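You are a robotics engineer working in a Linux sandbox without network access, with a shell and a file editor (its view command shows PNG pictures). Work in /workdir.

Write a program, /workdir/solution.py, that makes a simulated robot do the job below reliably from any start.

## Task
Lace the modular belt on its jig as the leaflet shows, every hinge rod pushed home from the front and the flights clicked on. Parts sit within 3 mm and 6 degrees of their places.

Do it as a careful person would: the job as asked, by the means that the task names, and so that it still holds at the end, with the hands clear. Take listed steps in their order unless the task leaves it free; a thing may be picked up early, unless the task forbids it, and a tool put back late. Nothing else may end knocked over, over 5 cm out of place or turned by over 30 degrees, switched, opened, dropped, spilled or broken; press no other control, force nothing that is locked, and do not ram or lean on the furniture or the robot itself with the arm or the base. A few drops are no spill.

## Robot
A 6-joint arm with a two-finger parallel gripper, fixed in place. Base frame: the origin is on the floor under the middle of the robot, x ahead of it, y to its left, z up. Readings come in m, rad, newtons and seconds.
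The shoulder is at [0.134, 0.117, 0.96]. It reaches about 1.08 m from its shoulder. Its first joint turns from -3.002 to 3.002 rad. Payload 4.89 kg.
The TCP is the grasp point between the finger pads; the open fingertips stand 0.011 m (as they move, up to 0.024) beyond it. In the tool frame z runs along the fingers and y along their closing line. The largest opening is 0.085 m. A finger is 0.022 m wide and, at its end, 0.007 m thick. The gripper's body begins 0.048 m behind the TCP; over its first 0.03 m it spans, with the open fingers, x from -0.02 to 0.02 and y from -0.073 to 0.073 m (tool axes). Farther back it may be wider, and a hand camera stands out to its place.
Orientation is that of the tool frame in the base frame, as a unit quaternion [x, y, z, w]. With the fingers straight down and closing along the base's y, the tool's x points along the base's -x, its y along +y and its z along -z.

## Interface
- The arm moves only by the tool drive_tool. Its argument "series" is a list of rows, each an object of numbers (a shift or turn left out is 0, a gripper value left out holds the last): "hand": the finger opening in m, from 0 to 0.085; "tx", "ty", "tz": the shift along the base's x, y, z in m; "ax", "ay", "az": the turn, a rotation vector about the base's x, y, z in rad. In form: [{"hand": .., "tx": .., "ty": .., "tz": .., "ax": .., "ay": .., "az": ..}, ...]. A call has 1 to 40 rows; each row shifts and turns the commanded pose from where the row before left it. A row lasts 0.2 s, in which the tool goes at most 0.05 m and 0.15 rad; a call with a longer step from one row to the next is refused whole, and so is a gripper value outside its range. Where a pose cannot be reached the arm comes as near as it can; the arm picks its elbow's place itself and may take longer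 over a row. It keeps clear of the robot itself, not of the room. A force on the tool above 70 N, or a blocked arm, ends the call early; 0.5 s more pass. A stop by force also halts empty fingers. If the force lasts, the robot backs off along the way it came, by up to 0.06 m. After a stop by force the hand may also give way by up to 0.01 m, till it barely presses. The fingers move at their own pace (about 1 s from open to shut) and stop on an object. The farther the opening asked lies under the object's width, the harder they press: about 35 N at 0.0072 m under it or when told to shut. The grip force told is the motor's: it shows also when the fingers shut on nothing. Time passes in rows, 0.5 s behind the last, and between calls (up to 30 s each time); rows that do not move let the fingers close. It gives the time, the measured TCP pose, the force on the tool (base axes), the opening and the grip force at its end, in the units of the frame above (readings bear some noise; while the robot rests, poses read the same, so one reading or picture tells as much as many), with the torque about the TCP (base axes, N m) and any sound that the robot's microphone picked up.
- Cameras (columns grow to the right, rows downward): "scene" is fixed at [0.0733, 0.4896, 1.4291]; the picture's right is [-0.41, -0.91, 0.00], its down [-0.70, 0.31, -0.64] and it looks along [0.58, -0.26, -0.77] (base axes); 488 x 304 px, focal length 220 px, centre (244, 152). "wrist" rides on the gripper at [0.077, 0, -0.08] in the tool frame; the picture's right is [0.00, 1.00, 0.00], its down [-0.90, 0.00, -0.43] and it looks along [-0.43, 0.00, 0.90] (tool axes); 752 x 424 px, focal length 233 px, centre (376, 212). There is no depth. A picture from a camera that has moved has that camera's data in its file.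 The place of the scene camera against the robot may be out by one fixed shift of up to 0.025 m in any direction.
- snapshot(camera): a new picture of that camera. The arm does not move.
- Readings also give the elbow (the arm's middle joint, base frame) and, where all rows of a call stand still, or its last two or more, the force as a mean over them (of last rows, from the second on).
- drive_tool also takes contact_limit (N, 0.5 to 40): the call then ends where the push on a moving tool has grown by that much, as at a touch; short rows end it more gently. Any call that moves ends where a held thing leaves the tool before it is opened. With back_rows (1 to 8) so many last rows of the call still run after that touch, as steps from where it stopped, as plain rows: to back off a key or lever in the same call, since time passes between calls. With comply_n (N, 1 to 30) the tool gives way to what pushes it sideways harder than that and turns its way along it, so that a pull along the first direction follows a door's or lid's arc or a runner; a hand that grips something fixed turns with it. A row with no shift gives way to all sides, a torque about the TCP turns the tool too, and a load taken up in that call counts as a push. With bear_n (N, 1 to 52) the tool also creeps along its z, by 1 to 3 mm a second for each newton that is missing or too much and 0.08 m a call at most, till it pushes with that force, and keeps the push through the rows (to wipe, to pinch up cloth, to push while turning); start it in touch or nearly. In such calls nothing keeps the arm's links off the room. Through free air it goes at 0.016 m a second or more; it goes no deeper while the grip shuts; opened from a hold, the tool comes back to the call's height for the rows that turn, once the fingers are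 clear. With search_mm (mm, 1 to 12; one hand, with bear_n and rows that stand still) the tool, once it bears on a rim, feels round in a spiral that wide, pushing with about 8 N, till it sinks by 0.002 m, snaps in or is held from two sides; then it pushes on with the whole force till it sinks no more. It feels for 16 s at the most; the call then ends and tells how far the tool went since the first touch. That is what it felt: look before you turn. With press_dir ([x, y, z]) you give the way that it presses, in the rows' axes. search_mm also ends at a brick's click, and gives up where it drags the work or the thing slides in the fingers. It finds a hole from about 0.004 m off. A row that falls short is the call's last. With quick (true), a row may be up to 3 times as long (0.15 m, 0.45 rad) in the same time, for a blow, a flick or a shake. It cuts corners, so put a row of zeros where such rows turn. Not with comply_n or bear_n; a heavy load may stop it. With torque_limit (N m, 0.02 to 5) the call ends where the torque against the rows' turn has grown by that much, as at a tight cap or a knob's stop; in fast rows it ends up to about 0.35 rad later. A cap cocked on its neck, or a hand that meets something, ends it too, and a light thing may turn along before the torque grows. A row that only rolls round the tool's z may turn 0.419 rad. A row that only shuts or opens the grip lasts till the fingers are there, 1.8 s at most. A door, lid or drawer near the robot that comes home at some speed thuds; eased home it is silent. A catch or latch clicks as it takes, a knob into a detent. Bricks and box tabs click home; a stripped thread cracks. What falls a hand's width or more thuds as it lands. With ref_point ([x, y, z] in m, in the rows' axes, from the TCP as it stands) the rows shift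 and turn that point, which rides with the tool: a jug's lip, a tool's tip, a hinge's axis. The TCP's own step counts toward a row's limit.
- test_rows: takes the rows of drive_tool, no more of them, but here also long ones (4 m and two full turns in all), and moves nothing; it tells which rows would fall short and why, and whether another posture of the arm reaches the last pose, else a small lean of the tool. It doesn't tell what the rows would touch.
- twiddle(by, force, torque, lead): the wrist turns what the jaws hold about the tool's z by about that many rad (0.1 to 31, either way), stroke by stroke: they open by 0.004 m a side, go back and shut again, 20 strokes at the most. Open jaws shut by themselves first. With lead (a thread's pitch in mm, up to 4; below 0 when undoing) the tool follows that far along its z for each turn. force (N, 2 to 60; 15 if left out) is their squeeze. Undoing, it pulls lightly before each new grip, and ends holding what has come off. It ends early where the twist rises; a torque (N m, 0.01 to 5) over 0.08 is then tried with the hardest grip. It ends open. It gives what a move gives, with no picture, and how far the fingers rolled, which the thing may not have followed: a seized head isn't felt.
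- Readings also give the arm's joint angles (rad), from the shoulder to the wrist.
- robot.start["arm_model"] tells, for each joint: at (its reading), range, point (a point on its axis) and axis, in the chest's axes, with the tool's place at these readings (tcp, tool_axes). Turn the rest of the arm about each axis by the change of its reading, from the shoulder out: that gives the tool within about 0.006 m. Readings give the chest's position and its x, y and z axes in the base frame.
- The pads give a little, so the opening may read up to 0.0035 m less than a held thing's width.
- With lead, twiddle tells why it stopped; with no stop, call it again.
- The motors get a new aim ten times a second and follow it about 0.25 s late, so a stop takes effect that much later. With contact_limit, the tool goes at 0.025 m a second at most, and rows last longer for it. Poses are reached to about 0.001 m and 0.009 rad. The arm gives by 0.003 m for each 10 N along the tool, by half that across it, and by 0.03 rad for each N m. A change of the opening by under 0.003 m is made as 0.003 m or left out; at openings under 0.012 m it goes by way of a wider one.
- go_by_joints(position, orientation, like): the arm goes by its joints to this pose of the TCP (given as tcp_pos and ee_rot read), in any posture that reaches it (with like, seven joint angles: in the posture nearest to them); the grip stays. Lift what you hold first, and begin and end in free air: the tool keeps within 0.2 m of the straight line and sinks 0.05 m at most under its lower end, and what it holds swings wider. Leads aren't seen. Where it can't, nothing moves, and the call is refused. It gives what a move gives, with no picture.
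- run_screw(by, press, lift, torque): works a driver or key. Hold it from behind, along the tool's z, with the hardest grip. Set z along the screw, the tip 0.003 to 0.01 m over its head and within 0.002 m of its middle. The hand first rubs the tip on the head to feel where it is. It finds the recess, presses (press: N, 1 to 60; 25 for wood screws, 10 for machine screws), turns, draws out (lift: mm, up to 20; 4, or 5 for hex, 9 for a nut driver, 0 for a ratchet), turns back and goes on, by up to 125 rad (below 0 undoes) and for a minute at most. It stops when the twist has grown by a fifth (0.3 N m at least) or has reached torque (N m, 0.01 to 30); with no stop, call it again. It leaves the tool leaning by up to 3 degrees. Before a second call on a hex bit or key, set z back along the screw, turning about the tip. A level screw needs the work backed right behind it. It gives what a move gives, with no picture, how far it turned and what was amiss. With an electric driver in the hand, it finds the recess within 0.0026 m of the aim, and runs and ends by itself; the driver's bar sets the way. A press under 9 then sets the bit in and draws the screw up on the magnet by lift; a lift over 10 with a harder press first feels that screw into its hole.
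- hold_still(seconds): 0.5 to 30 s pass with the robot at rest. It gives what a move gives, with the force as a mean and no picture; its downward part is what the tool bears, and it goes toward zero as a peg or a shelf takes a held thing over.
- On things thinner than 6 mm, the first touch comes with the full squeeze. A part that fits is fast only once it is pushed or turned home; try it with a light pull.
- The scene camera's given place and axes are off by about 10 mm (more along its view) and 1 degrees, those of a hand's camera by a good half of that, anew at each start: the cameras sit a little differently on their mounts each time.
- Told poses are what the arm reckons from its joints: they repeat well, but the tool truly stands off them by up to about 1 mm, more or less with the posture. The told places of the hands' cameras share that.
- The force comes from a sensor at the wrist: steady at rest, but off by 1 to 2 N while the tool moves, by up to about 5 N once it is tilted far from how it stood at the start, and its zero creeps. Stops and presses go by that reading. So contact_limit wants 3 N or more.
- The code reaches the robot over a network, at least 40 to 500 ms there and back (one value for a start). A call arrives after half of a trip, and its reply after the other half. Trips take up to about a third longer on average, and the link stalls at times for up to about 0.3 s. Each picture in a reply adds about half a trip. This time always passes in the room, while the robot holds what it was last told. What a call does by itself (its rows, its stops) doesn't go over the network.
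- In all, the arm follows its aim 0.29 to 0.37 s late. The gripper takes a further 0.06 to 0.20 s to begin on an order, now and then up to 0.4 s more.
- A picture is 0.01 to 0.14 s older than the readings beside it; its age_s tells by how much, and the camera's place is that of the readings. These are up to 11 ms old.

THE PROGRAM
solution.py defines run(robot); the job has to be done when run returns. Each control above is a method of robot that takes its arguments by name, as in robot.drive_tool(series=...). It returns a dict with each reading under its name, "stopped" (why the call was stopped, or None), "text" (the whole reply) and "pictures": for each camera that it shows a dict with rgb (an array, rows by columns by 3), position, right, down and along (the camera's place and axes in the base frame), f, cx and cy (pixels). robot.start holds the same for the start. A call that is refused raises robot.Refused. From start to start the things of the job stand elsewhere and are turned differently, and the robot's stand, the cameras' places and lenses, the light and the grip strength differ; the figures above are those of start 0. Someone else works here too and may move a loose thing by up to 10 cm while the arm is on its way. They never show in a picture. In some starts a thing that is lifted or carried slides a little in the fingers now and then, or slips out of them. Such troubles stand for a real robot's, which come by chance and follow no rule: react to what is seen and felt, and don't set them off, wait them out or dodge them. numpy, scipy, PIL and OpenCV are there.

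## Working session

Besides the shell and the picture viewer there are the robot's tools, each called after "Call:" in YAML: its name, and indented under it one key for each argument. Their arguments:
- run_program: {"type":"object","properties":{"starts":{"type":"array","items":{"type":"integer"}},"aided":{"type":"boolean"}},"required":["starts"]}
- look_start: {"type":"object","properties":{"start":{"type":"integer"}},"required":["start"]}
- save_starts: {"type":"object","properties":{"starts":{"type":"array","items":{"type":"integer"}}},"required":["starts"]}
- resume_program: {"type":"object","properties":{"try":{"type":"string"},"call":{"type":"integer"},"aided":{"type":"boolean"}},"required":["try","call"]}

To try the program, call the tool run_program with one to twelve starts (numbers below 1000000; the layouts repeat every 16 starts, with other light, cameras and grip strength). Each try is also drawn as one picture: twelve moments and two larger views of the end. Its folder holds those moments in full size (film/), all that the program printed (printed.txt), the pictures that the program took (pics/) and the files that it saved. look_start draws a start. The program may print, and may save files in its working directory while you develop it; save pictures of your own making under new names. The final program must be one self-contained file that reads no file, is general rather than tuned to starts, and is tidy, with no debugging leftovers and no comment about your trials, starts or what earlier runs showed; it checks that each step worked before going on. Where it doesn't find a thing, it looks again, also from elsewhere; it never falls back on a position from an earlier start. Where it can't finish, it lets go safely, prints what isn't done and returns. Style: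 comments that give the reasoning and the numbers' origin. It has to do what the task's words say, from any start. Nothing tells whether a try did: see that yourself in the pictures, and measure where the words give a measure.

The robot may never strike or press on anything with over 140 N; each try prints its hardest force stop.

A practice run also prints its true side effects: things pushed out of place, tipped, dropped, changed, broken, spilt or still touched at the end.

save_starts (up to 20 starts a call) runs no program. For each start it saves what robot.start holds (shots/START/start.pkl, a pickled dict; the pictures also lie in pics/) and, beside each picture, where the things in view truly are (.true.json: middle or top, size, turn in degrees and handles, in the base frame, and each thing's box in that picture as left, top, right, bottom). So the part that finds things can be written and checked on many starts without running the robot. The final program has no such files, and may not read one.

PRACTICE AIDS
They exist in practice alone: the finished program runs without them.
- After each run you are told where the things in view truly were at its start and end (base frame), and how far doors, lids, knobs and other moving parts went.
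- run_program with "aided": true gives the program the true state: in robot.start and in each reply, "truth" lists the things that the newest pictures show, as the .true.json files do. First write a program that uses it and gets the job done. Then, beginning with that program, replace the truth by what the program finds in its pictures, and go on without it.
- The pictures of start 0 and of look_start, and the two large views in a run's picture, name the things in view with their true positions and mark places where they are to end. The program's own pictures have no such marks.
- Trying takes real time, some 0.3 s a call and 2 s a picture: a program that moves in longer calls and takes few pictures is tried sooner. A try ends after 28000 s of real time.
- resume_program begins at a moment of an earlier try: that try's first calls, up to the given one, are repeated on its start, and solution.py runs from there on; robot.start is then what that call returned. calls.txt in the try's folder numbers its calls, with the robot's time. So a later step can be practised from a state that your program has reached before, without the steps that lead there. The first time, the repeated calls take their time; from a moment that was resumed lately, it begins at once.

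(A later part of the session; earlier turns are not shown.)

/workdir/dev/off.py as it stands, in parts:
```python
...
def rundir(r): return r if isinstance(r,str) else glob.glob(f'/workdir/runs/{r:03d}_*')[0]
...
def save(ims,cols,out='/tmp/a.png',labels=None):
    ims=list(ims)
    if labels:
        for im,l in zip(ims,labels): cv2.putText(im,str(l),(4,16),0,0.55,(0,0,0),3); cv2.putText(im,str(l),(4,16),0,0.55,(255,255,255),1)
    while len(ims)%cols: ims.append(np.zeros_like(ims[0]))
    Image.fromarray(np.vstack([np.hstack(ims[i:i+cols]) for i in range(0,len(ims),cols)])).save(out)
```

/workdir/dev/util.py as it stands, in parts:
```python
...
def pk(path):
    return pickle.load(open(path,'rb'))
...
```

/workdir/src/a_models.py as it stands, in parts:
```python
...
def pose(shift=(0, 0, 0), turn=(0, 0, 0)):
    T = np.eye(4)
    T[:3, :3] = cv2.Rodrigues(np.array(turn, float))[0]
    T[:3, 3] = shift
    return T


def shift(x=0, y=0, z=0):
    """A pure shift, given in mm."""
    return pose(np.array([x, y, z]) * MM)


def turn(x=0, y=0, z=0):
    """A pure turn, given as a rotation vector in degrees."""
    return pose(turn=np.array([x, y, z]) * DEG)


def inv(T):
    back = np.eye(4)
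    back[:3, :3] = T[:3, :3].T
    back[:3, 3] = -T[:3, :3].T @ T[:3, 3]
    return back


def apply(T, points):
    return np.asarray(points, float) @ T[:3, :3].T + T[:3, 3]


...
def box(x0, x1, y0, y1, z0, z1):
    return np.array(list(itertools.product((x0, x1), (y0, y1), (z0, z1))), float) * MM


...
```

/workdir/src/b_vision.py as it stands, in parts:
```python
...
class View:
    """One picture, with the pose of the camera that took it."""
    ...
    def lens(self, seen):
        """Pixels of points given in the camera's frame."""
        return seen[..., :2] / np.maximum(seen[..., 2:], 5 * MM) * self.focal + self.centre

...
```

View /tmp/a.png

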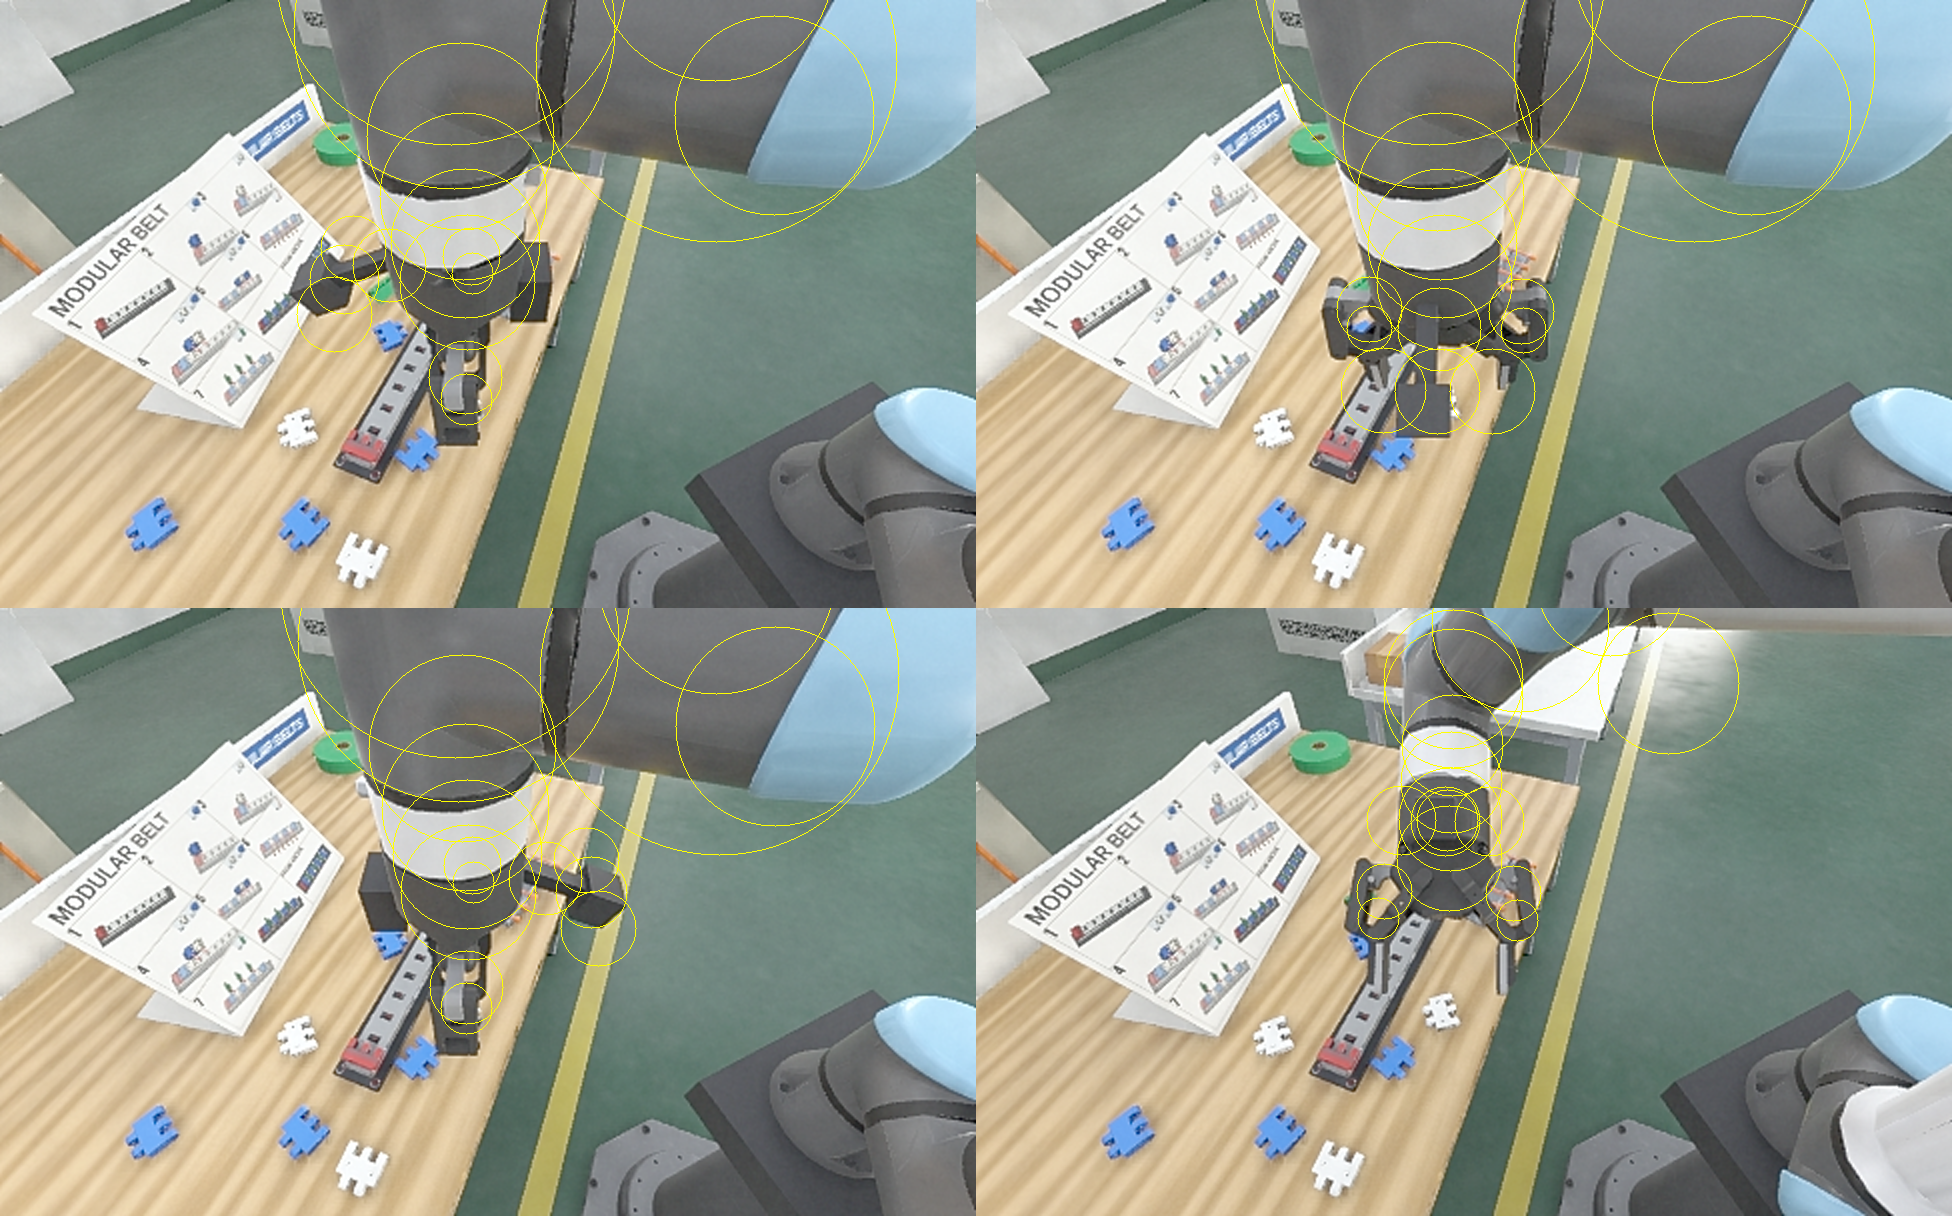

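```bash
cd /workdir && cat > /tmp/a.py <<'E'
exec(open('/workdir/dev/off.py').read())
from scipy.optimize import least_squares
D=[pk(f) for f in sorted(glob.glob(rundir(10)+'/cam*.pkl'))]; V=[View(d['pic']) for d in D]
def P(k,p,c): return ((V[k].lens(apply(inv(V[k].camera@pose(np.array(c)*1e-3)),apply(D[k]['tool'],np.array(p)*1e-3)))+0.5)*2)
for k in range(4): print(k,apply(inv(D[k]['tool']),V[k].camera[:3,3])*1e3)
# fingertips in view 3 and 0/2 to fix the scene camera's shift
def res(c):
    return np.r_[P(3,(0,-46,11),c)-(1381-976,992-608),P(3,(0,46,11),c)-(1503-976,992-608)] if P(3,(0,-46,11),c)[0]<P(3,(0,46,11),c)[0] else np.r_[P(3,(0,46,11),c)-(1381-976,992-608),P(3,(0,-46,11),c)-(1503-976,992-608)]
c=least_squares(res,np.zeros(3)).x; print(c)
ims=[]
for k in range(4):
    im=cv2.resize(np.clip((D[k]['pic']['rgb']/255.)**0.5*255,0,255).astype(np.uint8),None,fx=6,fy=6,interpolation=cv2.INTER_CUBIC)
    for b,col in ((box(-52,-35,-15,15,-128,-92),(255,255,0)),(apply(shift(77,0,-80)@turn(y=-25.5),box(-14,14,-15,15,-20,0)),(0,255,255)),(box(-11,11,42.5,50,-27,11),(255,0,0)),(box(-11,11,-42.5,-50,-27,11),(255,0,0))):
        q=np.array([P(k,p*1e3,c)*3 for p in b]).astype(int)
        for i in range(8):
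            for m in (1,2,4):
                if i&m==0: cv2.line(im,tuple(q[i].tolist()),tuple(q[i|m].tolist()),col,1)
    ims.append(im[450:1400,850:1950] if k<3 else im[450:1400,850:1950])
save([cv2.resize(i,None,fx=0.85,fy=0.85) for i in ims],2)
E
python3 /tmp/a.py
```

```text
0 [ -15.88 -198.03 -308.7 ]
1 [ 197.63  -14.76 -308.74]
2 [  15.17  196.38 -311.03]
3 [366.44 -15.6   18.07]
[ 3.36 -5.88 30.08]
```

View /tmp/a.png

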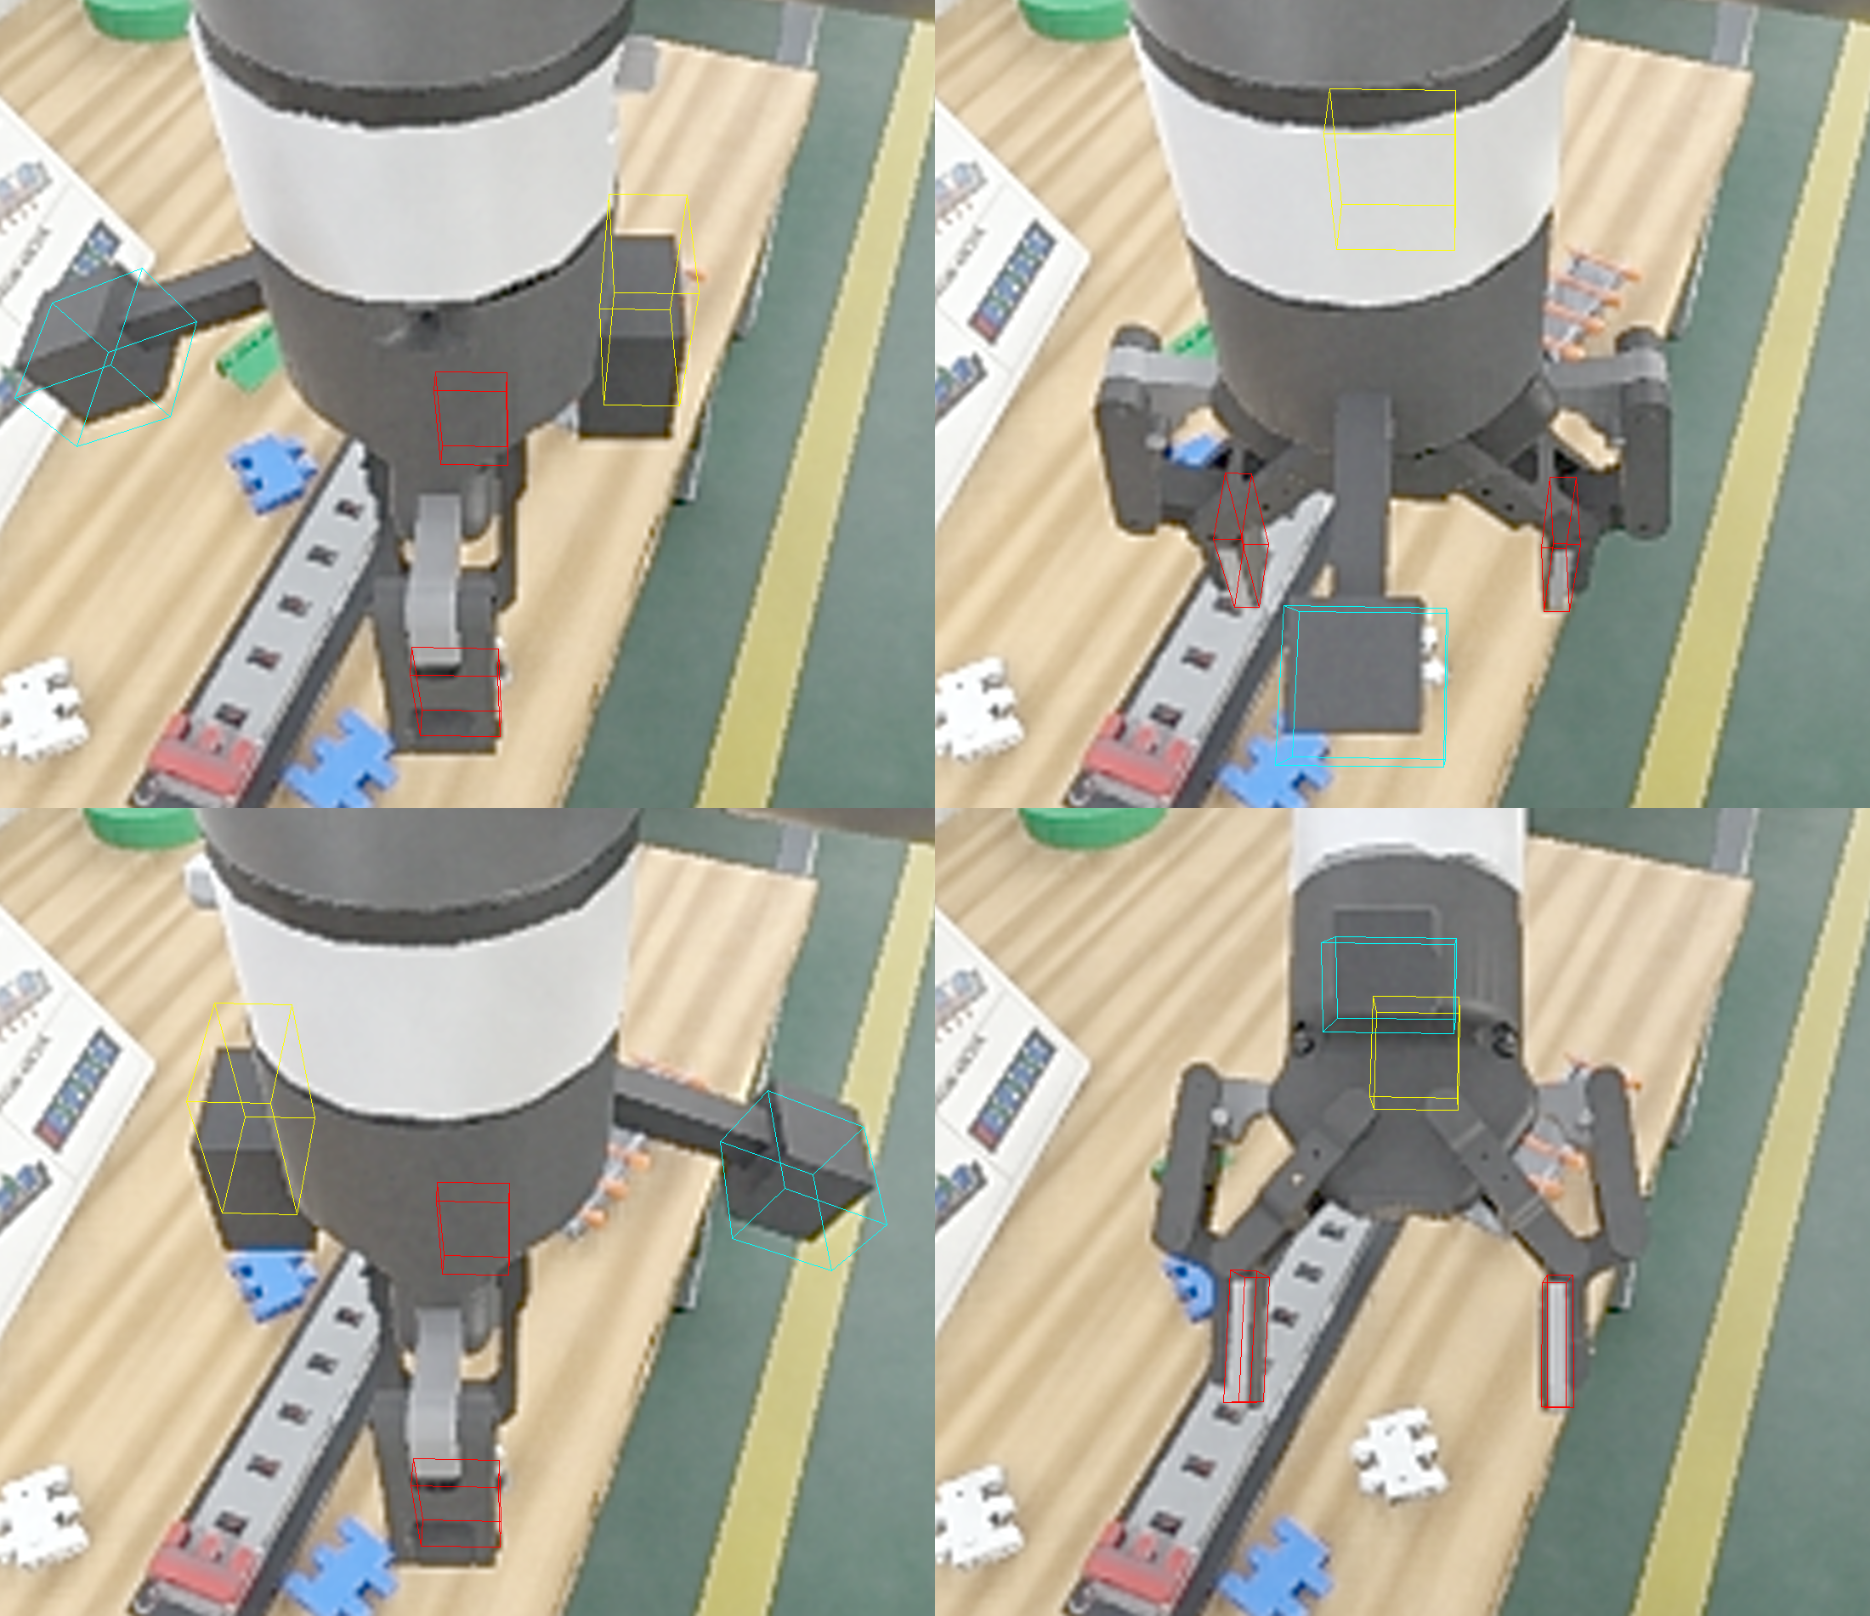

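```bash
cd /workdir && ls -la . src dev && cat build.sh && wc -l src/*.py
```

```text
.:
total 112
drwxr-xr-x  9 agent agent  4096 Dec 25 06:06 .
drwxr-xr-x 22 root  root   4096 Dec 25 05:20 ..
drwxr-xr-x  2 agent agent  4096 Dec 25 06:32 __pycache__
-rwxr-xr-x  1 agent agent   351 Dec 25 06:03 build.sh
drwxr-xr-x  2 agent agent  4096 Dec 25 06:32 dev
drwxr-xr-x  2 agent agent  4096 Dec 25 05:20 pics
drwxr-xr-x 11 agent agent  4096 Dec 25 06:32 runs
drwxr-xr-x 18 agent agent  4096 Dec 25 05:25 shots
-rw-r--r--  1 agent agent 67467 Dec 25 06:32 solution.py
drwxr-xr-x  2 agent agent  4096 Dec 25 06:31 src
drwxr-xr-x  3 agent agent  4096 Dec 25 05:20 start0

dev:
total 84
drwxr-xr-x 2 agent agent 4096 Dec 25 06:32 .
drwxr-xr-x 9 agent agent 4096 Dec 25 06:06 ..
-rw-r--r-- 1 agent agent 5647 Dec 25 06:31 hook.py
-rw-r--r-- 1 agent agent  505 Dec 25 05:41 m1.py
-rw-r--r-- 1 agent agent 2881 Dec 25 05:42 m2.py
-rw-r--r-- 1 agent agent 3851 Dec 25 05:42 m3.py
-rw-r--r-- 1 agent agent  808 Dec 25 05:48 m4.py
-rw-r--r-- 1 agent agent 1033 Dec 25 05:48 m5.py
-rw-r--r-- 1 agent agent 1253 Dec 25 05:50 m6.py
-rw-r--r-- 1 agent agent 1958 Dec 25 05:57 maps.py
-rw-r--r-- 1 agent agent 2539 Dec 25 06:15 off.py
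-rw-r--r-- 1 agent agent 1329 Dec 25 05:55 t1.py
-rw-r--r-- 1 agent agent 2465 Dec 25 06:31 t2.py
-rw-r--r-- 1 agent agent 1977 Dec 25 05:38 util.py
-rw-r--r-- 1 agent agent 3141 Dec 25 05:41 vis.py
-rw-r--r-- 1 agent agent  344 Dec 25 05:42 x0.npy
-rw-r--r-- 1 agent agent  139 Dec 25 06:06 x1.py
-rw-r--r-- 1 agent agent 1003 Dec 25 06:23 x2.py
-rw-r--r-- 1 agent agent  297 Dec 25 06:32 x3.py
-rw-r--r-- 1 agent agent 2311 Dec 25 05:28 xlib.py

src:
total 80
drwxr-xr-x 2 agent agent  4096 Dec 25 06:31 .
drwxr-xr-x 9 agent agent  4096 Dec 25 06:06 ..
-rw-r--r-- 1 agent agent  8546 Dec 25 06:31 a_models.py
-rw-r--r-- 1 agent agent 19205 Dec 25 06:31 b_vision.py
-rw-r--r-- 1 agent agent  9808 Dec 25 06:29 c_arm.py
-rw-r--r-- 1 agent agent 10556 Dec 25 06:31 d_cell.py
-rw-r--r-- 1 agent agent  9712 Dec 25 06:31 e_hands.py
-rw-r--r-- 1 agent agent  3696 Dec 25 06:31 f_job.py
#!/bin/sh
# ./build.sh         final program
# ./build.sh X ...   practice program with dev/hook.py and dev/X.py appended
cd /workdir
cat src/[a-z]_*.py > solution.py
if [ -n "$1" ]; then cat dev/hook.py >> solution.py; for f in "$@"; do [ "$f" = hook ] || cat dev/$f.py >> solution.py; done; fi
python3 -m py_compile solution.py && wc -l solution.py
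  206 src/a_models.py
  395 src/b_vision.py
  219 src/c_arm.py
  212 src/d_cell.py
  188 src/e_hands.py
   93 src/f_job.py
 1313 total
```

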